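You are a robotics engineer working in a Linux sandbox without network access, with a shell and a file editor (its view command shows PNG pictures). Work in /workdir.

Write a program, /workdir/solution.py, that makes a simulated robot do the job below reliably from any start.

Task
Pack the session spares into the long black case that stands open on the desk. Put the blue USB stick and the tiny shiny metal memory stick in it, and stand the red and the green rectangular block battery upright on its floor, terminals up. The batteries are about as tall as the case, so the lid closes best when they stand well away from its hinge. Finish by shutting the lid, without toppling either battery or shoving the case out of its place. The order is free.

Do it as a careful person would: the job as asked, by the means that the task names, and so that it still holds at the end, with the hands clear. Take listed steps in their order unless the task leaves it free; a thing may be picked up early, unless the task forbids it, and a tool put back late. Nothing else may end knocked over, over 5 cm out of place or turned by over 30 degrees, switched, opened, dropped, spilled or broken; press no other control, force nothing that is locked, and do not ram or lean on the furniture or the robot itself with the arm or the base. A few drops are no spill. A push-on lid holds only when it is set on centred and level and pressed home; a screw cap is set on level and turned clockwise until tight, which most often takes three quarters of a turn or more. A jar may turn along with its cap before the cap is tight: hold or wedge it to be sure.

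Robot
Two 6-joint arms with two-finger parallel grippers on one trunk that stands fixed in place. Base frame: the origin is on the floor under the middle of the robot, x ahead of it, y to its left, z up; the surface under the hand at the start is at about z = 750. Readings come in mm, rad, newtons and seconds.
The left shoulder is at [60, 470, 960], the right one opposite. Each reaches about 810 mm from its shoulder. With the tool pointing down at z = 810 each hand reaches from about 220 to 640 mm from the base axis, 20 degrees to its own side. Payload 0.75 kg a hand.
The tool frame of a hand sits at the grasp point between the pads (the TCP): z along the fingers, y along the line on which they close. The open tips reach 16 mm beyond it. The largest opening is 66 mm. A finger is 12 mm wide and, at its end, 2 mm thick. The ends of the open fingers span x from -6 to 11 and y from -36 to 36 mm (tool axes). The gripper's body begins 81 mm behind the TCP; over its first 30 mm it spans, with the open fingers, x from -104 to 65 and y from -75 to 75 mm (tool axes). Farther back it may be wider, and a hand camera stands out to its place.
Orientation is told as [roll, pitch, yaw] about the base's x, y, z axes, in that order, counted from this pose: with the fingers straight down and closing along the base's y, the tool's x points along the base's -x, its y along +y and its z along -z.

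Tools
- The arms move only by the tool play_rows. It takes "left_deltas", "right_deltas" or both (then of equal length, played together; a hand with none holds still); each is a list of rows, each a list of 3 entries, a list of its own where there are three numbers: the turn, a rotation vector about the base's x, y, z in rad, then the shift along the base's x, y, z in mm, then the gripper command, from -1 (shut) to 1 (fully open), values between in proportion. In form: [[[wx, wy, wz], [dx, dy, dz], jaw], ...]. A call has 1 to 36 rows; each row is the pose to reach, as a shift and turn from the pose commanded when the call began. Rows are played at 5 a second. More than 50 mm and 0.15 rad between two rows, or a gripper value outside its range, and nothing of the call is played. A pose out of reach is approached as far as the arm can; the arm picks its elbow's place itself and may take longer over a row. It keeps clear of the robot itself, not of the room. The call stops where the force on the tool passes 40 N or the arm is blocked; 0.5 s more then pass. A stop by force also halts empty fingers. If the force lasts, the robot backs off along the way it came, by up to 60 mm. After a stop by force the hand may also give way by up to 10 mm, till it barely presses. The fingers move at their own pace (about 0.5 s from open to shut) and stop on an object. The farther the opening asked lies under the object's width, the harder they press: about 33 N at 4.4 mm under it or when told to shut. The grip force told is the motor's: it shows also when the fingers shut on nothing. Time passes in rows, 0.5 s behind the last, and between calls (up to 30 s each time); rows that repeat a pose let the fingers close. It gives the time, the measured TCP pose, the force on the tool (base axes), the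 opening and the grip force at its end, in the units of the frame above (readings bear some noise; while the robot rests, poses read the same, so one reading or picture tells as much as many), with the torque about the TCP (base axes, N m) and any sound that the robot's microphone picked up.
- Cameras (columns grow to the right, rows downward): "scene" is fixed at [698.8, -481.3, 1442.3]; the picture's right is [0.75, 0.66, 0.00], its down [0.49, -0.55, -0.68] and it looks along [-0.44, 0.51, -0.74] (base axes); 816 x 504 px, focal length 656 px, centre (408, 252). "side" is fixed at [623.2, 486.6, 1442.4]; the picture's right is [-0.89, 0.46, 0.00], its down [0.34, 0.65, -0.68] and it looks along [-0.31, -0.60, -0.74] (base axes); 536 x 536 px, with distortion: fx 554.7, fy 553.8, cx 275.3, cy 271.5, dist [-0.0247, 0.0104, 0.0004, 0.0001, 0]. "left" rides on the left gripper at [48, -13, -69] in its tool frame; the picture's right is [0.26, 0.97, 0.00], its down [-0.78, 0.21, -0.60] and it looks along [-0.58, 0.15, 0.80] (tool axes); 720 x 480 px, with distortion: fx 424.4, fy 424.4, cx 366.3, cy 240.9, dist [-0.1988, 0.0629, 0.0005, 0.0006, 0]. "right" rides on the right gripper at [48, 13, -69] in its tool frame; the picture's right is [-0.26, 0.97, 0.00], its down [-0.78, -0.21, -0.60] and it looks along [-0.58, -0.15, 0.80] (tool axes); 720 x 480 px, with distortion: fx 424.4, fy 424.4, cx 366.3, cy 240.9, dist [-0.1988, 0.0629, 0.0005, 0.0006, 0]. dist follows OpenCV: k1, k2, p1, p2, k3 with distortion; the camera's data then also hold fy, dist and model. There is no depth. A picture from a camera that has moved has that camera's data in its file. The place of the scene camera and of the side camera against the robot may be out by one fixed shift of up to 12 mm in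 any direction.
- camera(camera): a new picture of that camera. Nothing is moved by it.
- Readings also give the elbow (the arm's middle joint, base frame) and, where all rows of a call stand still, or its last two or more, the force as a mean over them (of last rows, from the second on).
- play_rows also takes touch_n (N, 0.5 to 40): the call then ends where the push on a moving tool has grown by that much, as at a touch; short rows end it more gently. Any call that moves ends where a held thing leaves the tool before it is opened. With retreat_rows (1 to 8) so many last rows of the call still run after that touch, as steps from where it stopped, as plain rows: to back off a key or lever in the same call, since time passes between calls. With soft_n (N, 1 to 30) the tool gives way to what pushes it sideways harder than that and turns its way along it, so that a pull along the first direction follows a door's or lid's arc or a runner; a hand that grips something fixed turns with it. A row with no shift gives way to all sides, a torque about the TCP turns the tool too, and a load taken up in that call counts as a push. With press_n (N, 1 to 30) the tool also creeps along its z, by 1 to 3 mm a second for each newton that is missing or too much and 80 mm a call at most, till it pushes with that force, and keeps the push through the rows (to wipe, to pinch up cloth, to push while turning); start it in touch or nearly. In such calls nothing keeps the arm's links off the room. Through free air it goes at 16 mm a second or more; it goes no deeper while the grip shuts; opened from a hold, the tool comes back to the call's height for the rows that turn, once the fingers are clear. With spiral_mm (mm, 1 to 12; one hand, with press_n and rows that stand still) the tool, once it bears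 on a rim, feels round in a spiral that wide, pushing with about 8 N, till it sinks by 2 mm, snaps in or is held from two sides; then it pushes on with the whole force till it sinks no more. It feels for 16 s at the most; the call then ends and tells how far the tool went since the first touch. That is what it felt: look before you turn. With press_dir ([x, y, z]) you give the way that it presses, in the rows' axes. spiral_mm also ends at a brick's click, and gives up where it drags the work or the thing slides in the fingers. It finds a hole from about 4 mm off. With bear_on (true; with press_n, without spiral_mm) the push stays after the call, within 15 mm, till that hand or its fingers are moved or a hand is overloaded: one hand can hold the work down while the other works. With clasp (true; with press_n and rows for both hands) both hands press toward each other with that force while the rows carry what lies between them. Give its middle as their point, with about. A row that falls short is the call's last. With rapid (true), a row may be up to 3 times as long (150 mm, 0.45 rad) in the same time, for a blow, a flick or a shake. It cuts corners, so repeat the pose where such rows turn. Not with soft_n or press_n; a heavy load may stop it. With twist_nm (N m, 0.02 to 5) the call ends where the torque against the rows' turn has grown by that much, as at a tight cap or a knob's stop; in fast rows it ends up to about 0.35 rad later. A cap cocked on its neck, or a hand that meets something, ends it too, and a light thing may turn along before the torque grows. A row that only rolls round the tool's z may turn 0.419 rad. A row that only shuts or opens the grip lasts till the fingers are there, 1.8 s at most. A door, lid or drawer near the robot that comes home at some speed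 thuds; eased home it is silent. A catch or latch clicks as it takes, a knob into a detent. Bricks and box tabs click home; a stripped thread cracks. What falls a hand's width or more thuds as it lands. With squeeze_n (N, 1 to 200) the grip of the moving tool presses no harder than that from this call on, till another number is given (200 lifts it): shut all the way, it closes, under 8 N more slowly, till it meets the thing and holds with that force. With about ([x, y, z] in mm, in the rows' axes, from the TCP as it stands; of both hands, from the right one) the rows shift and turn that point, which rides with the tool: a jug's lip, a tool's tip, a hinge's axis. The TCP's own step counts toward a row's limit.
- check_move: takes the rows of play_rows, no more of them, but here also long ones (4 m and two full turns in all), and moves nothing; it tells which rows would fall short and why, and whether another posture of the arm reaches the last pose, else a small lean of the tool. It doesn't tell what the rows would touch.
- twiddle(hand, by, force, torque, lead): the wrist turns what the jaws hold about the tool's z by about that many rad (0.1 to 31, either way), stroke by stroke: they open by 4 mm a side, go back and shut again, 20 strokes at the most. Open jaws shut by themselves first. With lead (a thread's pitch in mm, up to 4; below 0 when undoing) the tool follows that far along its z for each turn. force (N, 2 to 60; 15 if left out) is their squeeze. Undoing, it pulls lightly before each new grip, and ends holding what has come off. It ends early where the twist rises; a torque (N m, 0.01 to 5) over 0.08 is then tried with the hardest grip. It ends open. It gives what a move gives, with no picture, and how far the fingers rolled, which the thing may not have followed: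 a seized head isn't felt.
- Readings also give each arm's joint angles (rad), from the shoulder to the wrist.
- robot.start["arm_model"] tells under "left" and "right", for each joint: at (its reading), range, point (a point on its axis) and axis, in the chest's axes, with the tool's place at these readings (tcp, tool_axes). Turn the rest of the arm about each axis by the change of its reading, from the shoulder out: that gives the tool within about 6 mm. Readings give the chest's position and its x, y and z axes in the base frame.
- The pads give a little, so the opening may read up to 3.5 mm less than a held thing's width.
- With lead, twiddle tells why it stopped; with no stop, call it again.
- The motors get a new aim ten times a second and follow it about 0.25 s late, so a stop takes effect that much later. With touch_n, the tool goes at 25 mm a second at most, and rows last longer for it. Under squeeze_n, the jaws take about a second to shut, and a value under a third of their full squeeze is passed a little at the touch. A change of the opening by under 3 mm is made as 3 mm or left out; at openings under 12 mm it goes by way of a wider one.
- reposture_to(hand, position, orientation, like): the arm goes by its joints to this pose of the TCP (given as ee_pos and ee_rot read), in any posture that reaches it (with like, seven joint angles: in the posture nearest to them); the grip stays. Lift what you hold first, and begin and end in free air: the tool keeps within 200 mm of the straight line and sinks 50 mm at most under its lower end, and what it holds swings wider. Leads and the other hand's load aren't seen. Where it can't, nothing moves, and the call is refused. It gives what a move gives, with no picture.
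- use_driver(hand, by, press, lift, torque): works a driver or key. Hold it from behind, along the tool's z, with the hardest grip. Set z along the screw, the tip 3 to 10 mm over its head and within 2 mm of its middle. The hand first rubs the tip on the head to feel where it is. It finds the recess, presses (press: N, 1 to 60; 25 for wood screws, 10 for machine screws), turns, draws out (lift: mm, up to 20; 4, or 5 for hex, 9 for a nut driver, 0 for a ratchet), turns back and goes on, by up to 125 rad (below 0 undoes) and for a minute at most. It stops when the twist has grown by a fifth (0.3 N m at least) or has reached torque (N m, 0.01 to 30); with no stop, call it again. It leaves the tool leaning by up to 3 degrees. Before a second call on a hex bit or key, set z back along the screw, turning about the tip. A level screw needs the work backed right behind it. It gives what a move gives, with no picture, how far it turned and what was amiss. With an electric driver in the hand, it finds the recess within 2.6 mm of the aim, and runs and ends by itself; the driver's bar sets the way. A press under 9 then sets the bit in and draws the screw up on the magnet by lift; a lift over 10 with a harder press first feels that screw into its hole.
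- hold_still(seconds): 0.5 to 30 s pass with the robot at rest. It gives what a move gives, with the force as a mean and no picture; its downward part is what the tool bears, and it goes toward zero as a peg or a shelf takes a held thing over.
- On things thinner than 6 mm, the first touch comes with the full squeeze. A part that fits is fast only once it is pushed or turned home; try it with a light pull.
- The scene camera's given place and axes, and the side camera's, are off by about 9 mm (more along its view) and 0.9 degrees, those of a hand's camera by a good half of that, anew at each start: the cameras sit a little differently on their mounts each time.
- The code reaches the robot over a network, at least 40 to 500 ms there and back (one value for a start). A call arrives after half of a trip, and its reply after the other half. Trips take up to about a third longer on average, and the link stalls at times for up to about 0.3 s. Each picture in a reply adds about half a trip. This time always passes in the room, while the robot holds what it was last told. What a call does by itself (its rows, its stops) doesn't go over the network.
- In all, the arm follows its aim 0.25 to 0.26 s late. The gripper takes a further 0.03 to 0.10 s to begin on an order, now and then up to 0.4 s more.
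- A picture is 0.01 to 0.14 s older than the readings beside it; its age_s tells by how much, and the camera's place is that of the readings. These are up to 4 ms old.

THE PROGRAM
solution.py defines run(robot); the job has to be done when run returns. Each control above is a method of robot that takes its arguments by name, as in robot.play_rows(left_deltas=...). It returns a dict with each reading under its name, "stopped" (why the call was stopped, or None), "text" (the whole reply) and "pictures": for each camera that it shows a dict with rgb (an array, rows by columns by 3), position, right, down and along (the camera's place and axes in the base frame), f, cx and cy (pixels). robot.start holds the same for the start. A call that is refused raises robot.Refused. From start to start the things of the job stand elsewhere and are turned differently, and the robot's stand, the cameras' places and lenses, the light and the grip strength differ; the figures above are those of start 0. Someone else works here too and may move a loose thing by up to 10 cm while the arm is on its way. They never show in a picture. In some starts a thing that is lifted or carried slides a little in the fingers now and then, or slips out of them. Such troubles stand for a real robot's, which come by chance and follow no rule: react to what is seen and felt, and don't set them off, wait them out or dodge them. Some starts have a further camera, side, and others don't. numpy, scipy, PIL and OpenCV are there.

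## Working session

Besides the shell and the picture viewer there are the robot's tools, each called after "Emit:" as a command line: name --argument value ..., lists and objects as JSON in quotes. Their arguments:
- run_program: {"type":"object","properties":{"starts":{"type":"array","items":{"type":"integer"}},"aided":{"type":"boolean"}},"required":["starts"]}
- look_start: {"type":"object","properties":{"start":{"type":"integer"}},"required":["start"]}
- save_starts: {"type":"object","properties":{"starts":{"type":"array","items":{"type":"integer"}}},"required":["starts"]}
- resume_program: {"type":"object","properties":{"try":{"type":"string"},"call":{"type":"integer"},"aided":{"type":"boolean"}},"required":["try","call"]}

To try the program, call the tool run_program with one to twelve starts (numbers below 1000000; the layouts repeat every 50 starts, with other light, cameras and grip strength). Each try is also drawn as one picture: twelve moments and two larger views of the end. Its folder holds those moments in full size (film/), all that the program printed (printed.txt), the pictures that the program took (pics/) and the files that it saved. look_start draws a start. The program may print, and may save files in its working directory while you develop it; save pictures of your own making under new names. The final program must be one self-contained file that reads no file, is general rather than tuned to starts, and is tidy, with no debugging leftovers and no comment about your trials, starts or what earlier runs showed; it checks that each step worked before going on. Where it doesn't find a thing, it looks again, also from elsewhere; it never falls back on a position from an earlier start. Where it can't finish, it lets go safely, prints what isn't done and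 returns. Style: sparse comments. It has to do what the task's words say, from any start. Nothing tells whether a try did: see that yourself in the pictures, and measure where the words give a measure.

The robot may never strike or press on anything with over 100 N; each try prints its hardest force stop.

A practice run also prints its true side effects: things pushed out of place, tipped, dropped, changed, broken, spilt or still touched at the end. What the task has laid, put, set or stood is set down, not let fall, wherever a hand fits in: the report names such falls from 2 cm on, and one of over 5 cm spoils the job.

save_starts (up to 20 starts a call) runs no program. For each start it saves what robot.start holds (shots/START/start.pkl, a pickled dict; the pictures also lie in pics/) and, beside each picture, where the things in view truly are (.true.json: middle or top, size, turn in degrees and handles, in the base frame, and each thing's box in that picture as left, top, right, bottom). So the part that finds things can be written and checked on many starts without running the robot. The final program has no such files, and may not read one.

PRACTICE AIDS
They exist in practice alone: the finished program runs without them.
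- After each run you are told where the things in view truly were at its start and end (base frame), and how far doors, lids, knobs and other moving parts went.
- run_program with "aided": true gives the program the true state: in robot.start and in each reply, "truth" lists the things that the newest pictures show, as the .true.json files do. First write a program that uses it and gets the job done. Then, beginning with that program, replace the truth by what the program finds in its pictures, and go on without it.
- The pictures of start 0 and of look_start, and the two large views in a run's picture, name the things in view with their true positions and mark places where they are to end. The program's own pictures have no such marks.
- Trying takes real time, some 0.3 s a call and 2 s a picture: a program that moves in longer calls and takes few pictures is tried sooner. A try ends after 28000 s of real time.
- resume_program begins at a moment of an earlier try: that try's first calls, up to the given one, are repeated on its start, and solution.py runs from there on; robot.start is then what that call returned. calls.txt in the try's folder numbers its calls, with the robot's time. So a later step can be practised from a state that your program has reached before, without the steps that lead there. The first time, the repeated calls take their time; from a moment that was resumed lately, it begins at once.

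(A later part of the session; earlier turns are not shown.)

View /workdir/dev/m.png

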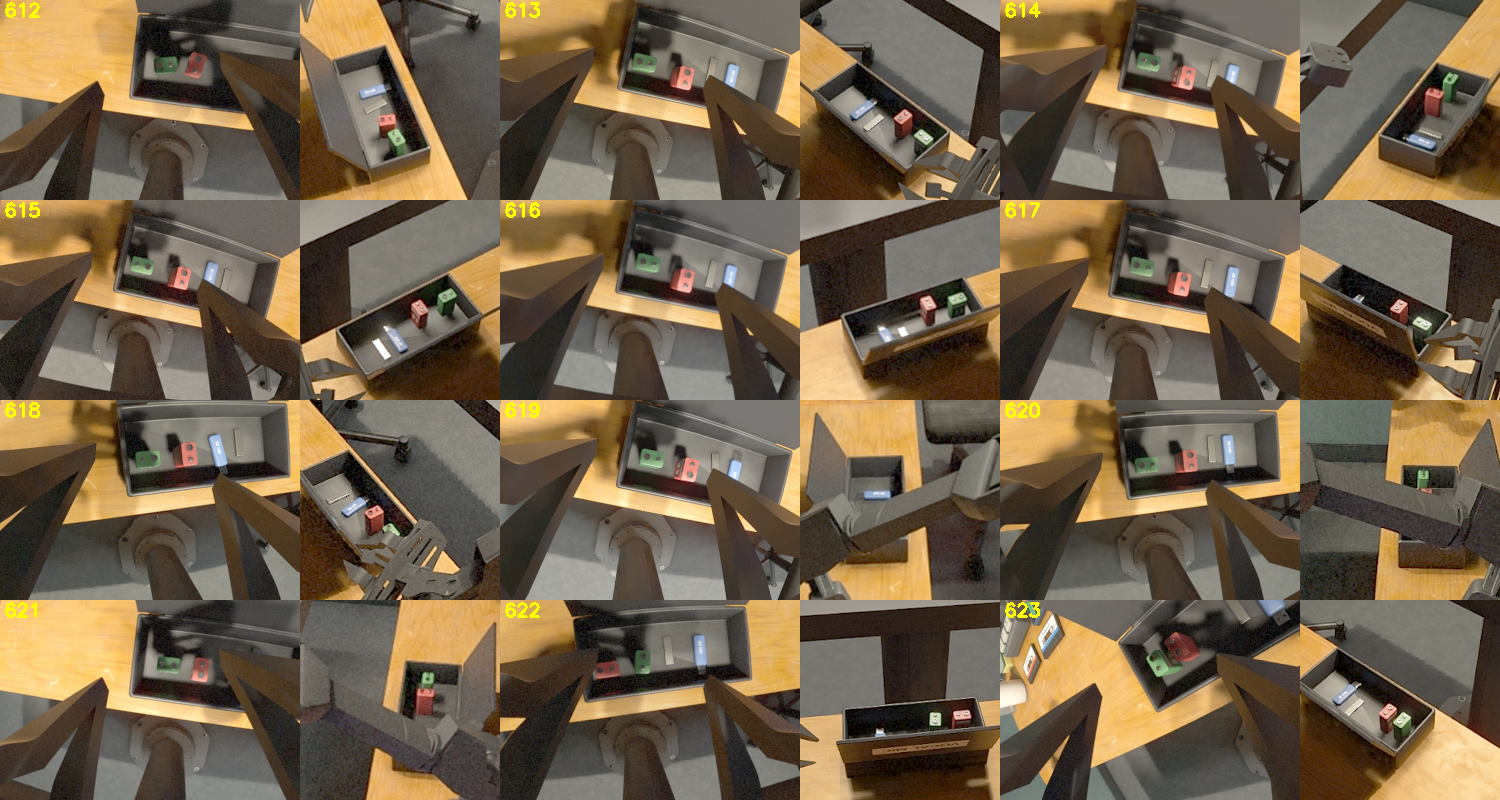

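Emit:
run_program --starts '[624,625,626,627,628,629,630,631,632,633,634,635]'

```text
start 624: the program ran to its end; ended at 302 s after 121 calls; force stops 0; side effects: none; picture: runs/053_start624/film.png
truly, at the start (base frame, mm): usb stick middle [543.0, -199.0, 754.0], turned 0.0 degrees; microphone case inside top [430.0, 0.0, 755.0], turned -90.0 degrees; memory stick middle [376.0, -227.0, 752.0], turned 96.0 degrees; block battery middle [379.0, 212.0, 774.0], turned -114.0 degrees; block battery middle [529.0, 162.0, 774.0], turned -56.0 degrees; microphone case lid middle [505.0, 0.0, 848.0], turned to 115.0 degrees (shut 0.0, open 115.0); microphone case middle [430.0, 0.0, 776.0], turned -90.0 degrees; percussion shaker middle [665.0, 185.0, 805.0], turned -90.0 degrees; touch stylus middle [640.0, 50.0, 754.0], turned -85.0 degrees; cassette middle [655.0, 290.0, 755.0], turned -96.0 degrees
truly, at the end (base frame, mm): microphone case lid middle [428.0, 0.0, 806.0], turned to 1.1 degrees (shut 0.0, open 115.0); microfibre cloth middle [521.0, -549.0, 753.0], its own corners [[355.0, -379.0, 753.0], [353.0, -703.0, 754.0], [676.0, -711.0, 753.0], [678.0, -388.0, 755.0]], 100% lying open; cassette middle [655.0, 290.0, 755.0], turned -96.0 degrees; cassette middle [670.0, 420.0, 755.0], turned -86.0 degrees; percussion shaker middle [665.0, 185.0, 805.0], turned -90.0 degrees; mug middle [675.0, 570.0, 797.0], turned 50.0 degrees; microphone case middle [430.0, 0.0, 776.0], turned -90.0 degrees
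truly, parts that move: microphone case lid turns from 0 (shut) to 115 (open) degrees: 115 at the start, 1.1 to 115 on the way, 1.1 at the end

start 625: the program ran to its end; ended at 310 s after 133 calls; force stops 0; side effects: none; picture: runs/053_start625/film.png
truly, at the start (base frame, mm): usb stick middle [545.0, -266.0, 754.0], turned -129.0 degrees; microphone case inside top [430.0, 0.0, 755.0], turned -90.0 degrees; memory stick middle [391.0, -145.0, 752.0], turned 145.0 degrees; block battery middle [411.0, 192.0, 774.0], turned 22.0 degrees; block battery middle [586.0, 113.0, 774.0], turned 26.0 degrees; microphone case lid middle [505.0, 0.0, 848.0], turned to 115.0 degrees (shut 0.0, open 115.0); microphone case middle [430.0, 0.0, 776.0], turned -90.0 degrees
truly, at the end (base frame, mm): microphone case lid middle [429.0, 1.0, 806.0], turned to 1.2 degrees (shut 0.0, open 115.0); microfibre cloth middle [521.0, -549.0, 753.0], its own corners [[355.0, -379.0, 753.0], [353.0, -703.0, 754.0], [676.0, -711.0, 753.0], [678.0, -388.0, 755.0]], 100% lying open; cassette middle [655.0, 290.0, 755.0], turned -96.0 degrees; cassette middle [670.0, 420.0, 755.0], turned -86.0 degrees; mug middle [675.0, 570.0, 797.0], turned 50.0 degrees; percussion shaker middle [665.0, 185.0, 805.0], turned -90.0 degrees; microphone case middle [430.0, 1.0, 776.0], turned -90.0 degrees
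truly, parts that move: microphone case lid turns from 0 (shut) to 115 (open) degrees: 115 at the start, 1.1 to 115 on the way, 1.2 at the end

start 626: the program ran to its end; ended at 271 s after 122 calls; force stops 0; side effects: none; picture: runs/053_start626/film.png
truly, at the start (base frame, mm): usb stick middle [388.0, -191.0, 754.0], turned 14.0 degrees; microphone case inside top [430.0, -50.0, 755.0], turned -90.0 degrees; memory stick middle [525.0, -363.0, 752.0], turned -151.0 degrees; block battery middle [368.0, 183.0, 774.0], turned -150.0 degrees; block battery middle [468.0, 199.0, 774.0], turned -97.0 degrees; microphone case lid middle [505.0, -50.0, 848.0], turned to 115.0 degrees (shut 0.0, open 115.0); microphone case middle [430.0, -50.0, 776.0], turned -90.0 degrees; percussion shaker middle [665.0, 135.0, 805.0], turned -90.0 degrees; touch stylus middle [640.0, 0.0, 754.0], turned -85.0 degrees; yellow patch lead middle [730.0, -214.0, 769.0]; green patch lead middle [749.0, -316.0, 771.0]; red patch lead middle [738.0, -137.0, 769.0]; cassette middle [655.0, 240.0, 755.0], turned -96.0 degrees; microfibre cloth middle [521.0, -599.0, 753.0], its own corners [[355.0, -429.0, 753.0], [353.0, -753.0, 754.0], [676.0, -761.0, 753.0], [678.0, -438.0, 755.0]], 100% lying open
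truly, at the end (base frame, mm): microphone case lid middle [429.0, -50.0, 806.0], turned to 1.2 degrees (shut 0.0, open 115.0); microfibre cloth middle [521.0, -599.0, 753.0], its own corners [[355.0, -429.0, 753.0], [353.0, -753.0, 754.0], [676.0, -761.0, 753.0], [678.0, -438.0, 755.0]], 100% lying open; microphone case middle [431.0, -50.0, 776.0], turned -90.0 degrees; cassette middle [670.0, 370.0, 755.0], turned -86.0 degrees; mug middle [675.0, 520.0, 797.0], turned 50.0 degrees; cassette middle [655.0, 240.0, 755.0], turned -96.0 degrees
truly, parts that move: microphone case lid turns from 0 (shut) to 115 (open) degrees: 115 at the start, 1.1 to 115 on the way, 1.2 at the end; tape stop key slides from 0 (shut) to 4 (open) mm: -0 at the start, -0 to -0 on the way, -0 at the end

start 627: the program ran to its end; ended at 379 s after 163 calls; force stops 0; side effects: none; picture: runs/053_start627/film.png
truly, at the start (base frame, mm): usb stick middle [525.0, -307.0, 754.0], turned 47.0 degrees; microphone case inside top [430.0, -50.0, 755.0], turned -90.0 degrees; memory stick middle [514.0, -152.0, 752.0], turned 119.0 degrees; block battery middle [405.0, 172.0, 774.0], turned 88.0 degrees; block battery middle [563.0, 96.0, 774.0], turned -72.0 degrees; microphone case lid middle [505.0, -50.0, 848.0], turned to 115.0 degrees (shut 0.0, open 115.0); microphone case middle [430.0, -50.0, 776.0], turned -90.0 degrees; percussion shaker middle [665.0, 135.0, 805.0], turned -90.0 degrees; touch stylus middle [640.0, -1.0, 754.0], turned -85.0 degrees; cassette middle [655.0, 240.0, 755.0], turned -96.0 degrees
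truly, at the end (base frame, mm): microphone case lid middle [430.0, -55.0, 806.0], turned to 1.1 degrees (shut 0.0, open 115.0); microfibre cloth middle [520.0, -599.0, 753.0], its own corners [[355.0, -430.0, 753.0], [353.0, -753.0, 754.0], [676.0, -761.0, 753.0], [678.0, -438.0, 755.0]], 100% lying open; microphone case middle [431.0, -55.0, 776.0], turned -91.0 degrees; cassette middle [670.0, 370.0, 755.0], turned -86.0 degrees; mug middle [675.0, 520.0, 797.0], turned 50.0 degrees; cassette middle [655.0, 240.0, 755.0], turned -96.0 degrees
truly, parts that move: microphone case lid turns from 0 (shut) to 115 (open) degrees: 115 at the start, 1.1 to 115 on the way, 1.1 at the end; headphone level knob turns from 0 (shut) to 270 (open) degrees: 0 at the start, 0 to 0 on the way, 0 at the end; tape stop key slides from 0 (shut) to 4 (open) mm: -0 at the start, -0 to -0 on the way, -0 at the end
Starting over: the USB stick is not where it was

start 628: the program ran to its end; ended at 265 s after 120 calls; force stops 0; side effects: none; picture: runs/053_start628/film.png
truly, at the start (base frame, mm): usb stick middle [446.0, -205.0, 754.0], turned 100.0 degrees; microphone case inside top [380.0, 0.0, 755.0], turned -90.0 degrees; memory stick middle [411.0, -270.0, 752.0], turned 88.0 degrees; block battery middle [335.0, 244.0, 774.0], turned -111.0 degrees; block battery middle [416.0, 175.0, 774.0], turned 84.0 degrees; microphone case lid middle [455.0, 0.0, 848.0], turned to 115.0 degrees (shut 0.0, open 115.0); microphone case middle [380.0, 0.0, 776.0], turned -90.0 degrees; percussion shaker middle [615.0, 185.0, 805.0], turned -90.0 degrees; touch stylus middle [590.0, 49.0, 754.0], turned -85.0 degrees; yellow patch lead middle [680.0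, -164.0, 769.0]; red patch lead middle [688.0, -87.0, 769.0]; cassette middle [605.0, 290.0, 755.0], turned -96.0 degrees
truly, at the end (base frame, mm): microphone case lid middle [379.0, 2.0, 806.0], turned to 1.1 degrees (shut 0.0, open 115.0); microfibre cloth middle [470.0, -549.0, 753.0], its own corners [[305.0, -380.0, 753.0], [303.0, -703.0, 754.0], [626.0, -711.0, 753.0], [628.0, -388.0, 755.0]], 100% lying open; cassette middle [605.0, 290.0, 755.0], turned -96.0 degrees; percussion shaker middle [615.0, 185.0, 805.0], turned -90.0 degrees; mug middle [625.0, 570.0, 797.0], turned 50.0 degrees; microphone case middle [380.0, 2.0, 776.0], turned -90.0 degrees; rechargeable battery middle [700.0, 300.0, 761.0], turned 0.0 degrees; tape play key middle [722.0, 420.0, 795.0], slid to -0.0 (shut 0.0, open 4.0); green patch lead middle [699.0, -266.0, 771.0]; headphone lead middle [724.0, -352.0, 786.0]; rechargeable battery middle [700.0, 268.0, 761.0], turned 0.0 degrees; battery tray middle [700.0, 270.0, 758.0], turned -90.0 degrees
truly, parts that move: microphone case lid turns from 0 (shut) to 115 (open) degrees: 115 at the start, 1 to 115 on the way, 1.1 at the end; tape stop key slides from 0 (shut) to 4 (open) mm: -0 at the start, -0 to -0 on the way, -0 at the end; tape play key slides from 0 (shut) to 4 (open) mm: -0 at the start, -0 to -0 on the way, -0 at the end; tape rewind key slides from 0 (shut) to 4 (open) mm: -0 at the start, -0 to -0 on the way, -0 at the end

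start 629: the program ran to its end; ended at 333 s after 143 calls; force stops 0; side effects: none; picture: runs/053_start629/film.png
truly, at the start (base frame, mm): usb stick middle [564.0, -133.0, 754.0], turned -80.0 degrees; microphone case inside top [430.0, 0.0, 755.0], turned -90.0 degrees; memory stick middle [451.0, -291.0, 752.0], turned 64.0 degrees; block battery middle [457.0, 177.0, 774.0], turned -86.0 degrees; block battery middle [567.0, 132.0, 774.0], turned 130.0 degrees; microphone case lid middle [505.0, 0.0, 848.0], turned to 115.0 degrees (shut 0.0, open 115.0); microphone case middle [430.0, 0.0, 776.0], turned -90.0 degrees; touch stylus middle [640.0, 50.0, 754.0], turned -85.0 degrees
truly, at the end (base frame, mm): microphone case lid middle [428.0, 0.0, 806.0], turned to 1.1 degrees (shut 0.0, open 115.0); microfibre cloth middle [521.0, -549.0, 753.0], its own corners [[355.0, -379.0, 753.0], [353.0, -703.0, 754.0], [676.0, -711.0, 753.0], [678.0, -388.0, 755.0]], 100% lying open; cassette middle [655.0, 290.0, 755.0], turned -96.0 degrees; cassette middle [670.0, 420.0, 755.0], turned -86.0 degrees; mug middle [675.0, 570.0, 797.0], turned 50.0 degrees; percussion shaker middle [665.0, 185.0, 805.0], turned -90.0 degrees; microphone case middle [430.0, 0.0, 776.0], turned -90.0 degrees
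truly, parts that move: microphone case lid turns from 0 (shut) to 115 (open) degrees: 115 at the start, 1.1 to 115 on the way, 1.1 at the end; lead test button slides from 0 (shut) to 2 (open) mm: -0 at the start, -0 to -0 on the way, -0 at the end
Starting over: the USB stick is not where it was

start 630: the program ran to its end; ended at 328 s after 133 calls; force stops 0; side effects: none; picture: runs/053_start630/film.png
truly, at the start (base frame, mm): usb stick middle [470.0, -292.0, 754.0], turned 98.0 degrees; microphone case inside top [480.0, -50.0, 755.0], turned -90.0 degrees; memory stick middle [564.0, -185.0, 752.0], turned -22.0 degrees; block battery middle [421.0, 109.0, 774.0], turned -162.0 degrees; block battery middle [514.0, 85.0, 774.0], turned -18.0 degrees; microphone case lid middle [555.0, -50.0, 848.0], turned to 115.0 degrees (shut 0.0, open 115.0); microphone case middle [480.0, -50.0, 776.0], turned -90.0 degrees
truly, at the end (base frame, mm): microphone case lid middle [481.0, -53.0, 806.0], turned to 1.3 degrees (shut 0.0, open 115.0); microfibre cloth middle [571.0, -599.0, 753.0], its own corners [[405.0, -429.0, 753.0], [403.0, -753.0, 754.0], [726.0, -761.0, 753.0], [728.0, -438.0, 755.0]], 100% lying open; microphone case middle [483.0, -53.0, 776.0], turned -90.0 degrees
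truly, parts that move: microphone case lid turns from 0 (shut) to 115 (open) degrees: 115 at the start, 1.2 to 115 on the way, 1.3 at the end

start 631: the program ran to its end; ended at 306 s after 126 calls; force stops 0; side effects: none; picture: runs/053_start631/film.png
truly, at the start (base frame, mm): usb stick middle [380.0, -82.0, 754.0], turned 178.0 degrees; microphone case inside top [280.0, 50.0, 755.0], turned -90.0 degrees; memory stick middle [334.0, -219.0, 752.0], turned -40.0 degrees; block battery middle [279.0, 204.0, 774.0], turned -72.0 degrees; block battery middle [449.0, 219.0, 774.0], turned -133.0 degrees; microphone case lid middle [355.0, 50.0, 848.0], turned to 115.0 degrees (shut 0.0, open 115.0); microphone case middle [280.0, 50.0, 776.0], turned -90.0 degrees; touch stylus middle [490.0, 100.0, 754.0], turned -85.0 degrees; yellow patch lead middle [580.0, -114.0, 769.0]; red patch lead middle [588.0, -37.0, 769.0]; green patch lead middle [599.0, -216.0, 771.0]; percussion shaker middle [515.0, 235.0, 805.0], turned -90.0 degrees; screen cleaning pad middle [585.0, 120.0, 764.0], turned -98.0 degrees; headphone lead middle [624.0, -302.0, 786.0]; headphone level knob middle [740.0, -173.0, 882.0], turned to 0.0 degrees (shut 0.0, open 270.0); red patch plug middle [741.0, -50.0, 812.0], turned -90.0 degrees
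truly, at the end (base frame, mm): microphone case lid middle [281.0, 48.0, 806.0], turned to 1.1 degrees (shut 0.0, open 115.0); microfibre cloth middle [371.0, -499.0, 753.0], its own corners [[205.0, -329.0, 753.0], [203.0, -653.0, 754.0], [526.0, -661.0, 753.0], [528.0, -338.0, 755.0]], 100% lying open; cassette middle [505.0, 340.0, 755.0], turned -96.0 degrees; percussion shaker middle [515.0, 235.0, 805.0], turned -90.0 degrees; cassette middle [520.0, 470.0, 755.0], turned -86.0 degrees; rechargeable battery middle [600.0, 351.0, 761.0], turned 0.0 degrees; mug middle [525.0, 620.0, 797.0], turned 50.0 degrees; tape stop key middle [622.0, 426.0, 795.0], slid to -0.0 (shut 0.0, open 4.0); rechargeable battery middle [600.0, 319.0, 761.0], turned 0.0 degrees; battery tray middle [600.0, 320.0, 758.0], turned -90.0 degrees; tape play key middle [622.0, 470.0, 795.0], slid to -0.0 (shut 0.0, open 4.0); rechargeable battery middle [600.0, 289.0, 761.0], turned 0.0 degrees; headphone lead middle [624.0, -302.0, 786.0]; headphones middle [640.0, -500.0, 787.0], turned -90.0 degrees; tape rewind key middle [622.0, 514.0, 795.0], slid to -0.0 (shut 0.0, open 4.0); green patch lead middle [599.0, -216.0, 771.0]
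truly, parts that move: microphone case lid turns from 0 (shut) to 115 (open) degrees: 115 at the start, 0.9 to 115 on the way, 1.1 at the end; headphone level knob turns from 0 (shut) to 270 (open) degrees: 0 at the start, 0 to 0 on the way, 0 at the end; tape stop key slides from 0 (shut) to 4 (open) mm: -0 at the start, -0 to -0 on the way, -0 at the end; tape play key slides from 0 (shut) to 4 (open) mm: -0 at the start, -0 to -0 on the way, -0 at the end; tape rewind key slides from 0 (shut) to 4 (open) mm: -0 at the start, -0 to -0 on the way, -0 at the end

start 632: the program ran to its end; ended at 286 s after 123 calls; force stops 0; side effects: none; picture: runs/053_start632/film.png
truly, at the start (base frame, mm): usb stick middle [526.0, -270.0, 754.0], turned 97.0 degrees; microphone case inside top [480.0, 0.0, 755.0], turned -90.0 degrees; memory stick middle [624.0, -172.0, 752.0], turned 74.0 degrees; block battery middle [419.0, 152.0, 774.0], turned 4.0 degrees; block battery middle [550.0, 241.0, 774.0], turned 20.0 degrees; microphone case lid middle [555.0, 0.0, 848.0], turned to 115.0 degrees (shut 0.0, open 115.0); microphone case middle [480.0, 0.0, 776.0], turned -90.0 degrees; percussion shaker middle [715.0, 185.0, 805.0], turned -90.0 degrees
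truly, at the end (base frame, mm): microphone case lid middle [478.0, 0.0, 806.0], turned to 1.2 degrees (shut 0.0, open 115.0); microfibre cloth middle [571.0, -549.0, 753.0], its own corners [[405.0, -379.0, 753.0], [403.0, -703.0, 754.0], [726.0, -711.0, 753.0], [728.0, -388.0, 755.0]], 100% lying open
truly, parts that move: microphone case lid turns from 0 (shut) to 115 (open) degrees: 115 at the start, 1.1 to 115 on the way, 1.2 at the end

start 633: the program ran to its end; ended at 275 s after 121 calls; force stops 0; side effects: none; picture: runs/053_start633/film.png
truly, at the start (base frame, mm): usb stick middle [506.0, -340.0, 754.0], turned -168.0 degrees; microphone case inside top [480.0, 0.0, 755.0], turned -90.0 degrees; memory stick middle [554.0, -256.0, 752.0], turned 96.0 degrees; block battery middle [482.0, 182.0, 774.0], turned 150.0 degrees; block battery middle [584.0, 180.0, 774.0], turned 21.0 degrees; microphone case lid middle [555.0, 0.0, 848.0], turned to 115.0 degrees (shut 0.0, open 115.0); microphone case middle [480.0, 0.0, 776.0], turned -90.0 degrees
truly, at the end (base frame, mm): microphone case lid middle [478.0, 0.0, 806.0], turned to 1.3 degrees (shut 0.0, open 115.0); microfibre cloth middle [570.0, -549.0, 753.0], its own corners [[405.0, -380.0, 753.0], [403.0, -703.0, 754.0], [726.0, -711.0, 753.0], [728.0, -388.0, 755.0]], 100% lying open
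truly, parts that move: microphone case lid turns from 0 (shut) to 115 (open) degrees: 115 at the start, 1.2 to 115 on the way, 1.3 at the end

start 634: the program ran to its end; ended at 304 s after 125 calls; force stops 0; side effects: none; picture: runs/053_start634/film.png
truly, at the start (base frame, mm): usb stick middle [431.0, -256.0, 754.0], turned -94.0 degrees; microphone case inside top [430.0, 0.0, 755.0], turned -90.0 degrees; memory stick middle [485.0, -229.0, 752.0], turned -108.0 degrees; block battery middle [462.0, 181.0, 774.0], turned 111.0 degrees; block battery middle [573.0, 191.0, 774.0], turned -26.0 degrees; microphone case lid middle [505.0, 0.0, 848.0], turned to 115.0 degrees (shut 0.0, open 115.0); microphone case middle [430.0, 0.0, 776.0], turned -90.0 degrees; yellow patch lead middle [730.0, -164.0, 769.0]; touch stylus middle [640.0, 50.0, 754.0], turned -85.0 degrees
truly, at the end (base frame, mm): microphone case lid middle [428.0, -2.0, 806.0], turned to 1.1 degrees (shut 0.0, open 115.0); microfibre cloth middle [521.0, -549.0, 753.0], its own corners [[355.0, -379.0, 753.0], [353.0, -703.0, 754.0], [676.0, -711.0, 753.0], [678.0, -388.0, 755.0]], 100% lying open; cassette middle [655.0, 290.0, 755.0], turned -96.0 degrees; cassette middle [670.0, 420.0, 755.0], turned -86.0 degrees; percussion shaker middle [665.0, 185.0, 805.0], turned -90.0 degrees; mug middle [675.0, 570.0, 797.0], turned 50.0 degrees; microphone case middle [429.0, -2.0, 776.0], turned -90.0 degrees
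truly, parts that move: microphone case lid turns from 0 (shut) to 115 (open) degrees: 115 at the start, 1 to 115 on the way, 1.1 at the end

start 635: the program ran to its end; ended at 344 s after 150 calls; force stops 0; side effects: none; picture: runs/053_start635/film.png
truly, at the start (base frame, mm): usb stick middle [496.0, -198.0, 754.0], turned -66.0 degrees; microphone case inside top [480.0, 0.0, 755.0], turned -90.0 degrees; memory stick middle [519.0, -327.0, 752.0], turned -123.0 degrees; block battery middle [496.0, 160.0, 774.0], turned -87.0 degrees; block battery middle [566.0, 149.0, 774.0], turned 45.0 degrees; microphone case lid middle [555.0, 0.0, 848.0], turned to 115.0 degrees (shut 0.0, open 115.0); microphone case middle [480.0, 0.0, 776.0], turned -90.0 degrees
truly, at the end (base frame, mm): microphone case lid middle [478.0, 0.0, 806.0], turned to 1.2 degrees (shut 0.0, open 115.0); microfibre cloth middle [571.0, -549.0, 753.0], its own corners [[405.0, -379.0, 753.0], [403.0, -703.0, 754.0], [726.0, -711.0, 753.0], [728.0, -388.0, 755.0]], 100% lying open; cassette middle [705.0, 290.0, 755.0], turned -96.0 degrees
truly, parts that move: microphone case lid turns from 0 (shut) to 115 (open) degrees: 115 at the start, 1.1 to 115 on the way, 1.2 at the end
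Starting over: the USB stick is not where it was
```

```bash
cd /workdir && python chk.py 053_; ls runs/052_start621/pics/*.png | tail -16 | xargs -n1 basename | tr '\n' ' '
```

```text
105_left.png 114_scene.png 115_side.png 123_right.png 127_left.png 130_left.png 139_scene.png 140_side.png 147_right.png 149_right.png 156_scene.png 157_side.png 166_left.png 167_right.png 168_scene.png 169_side.png 
```

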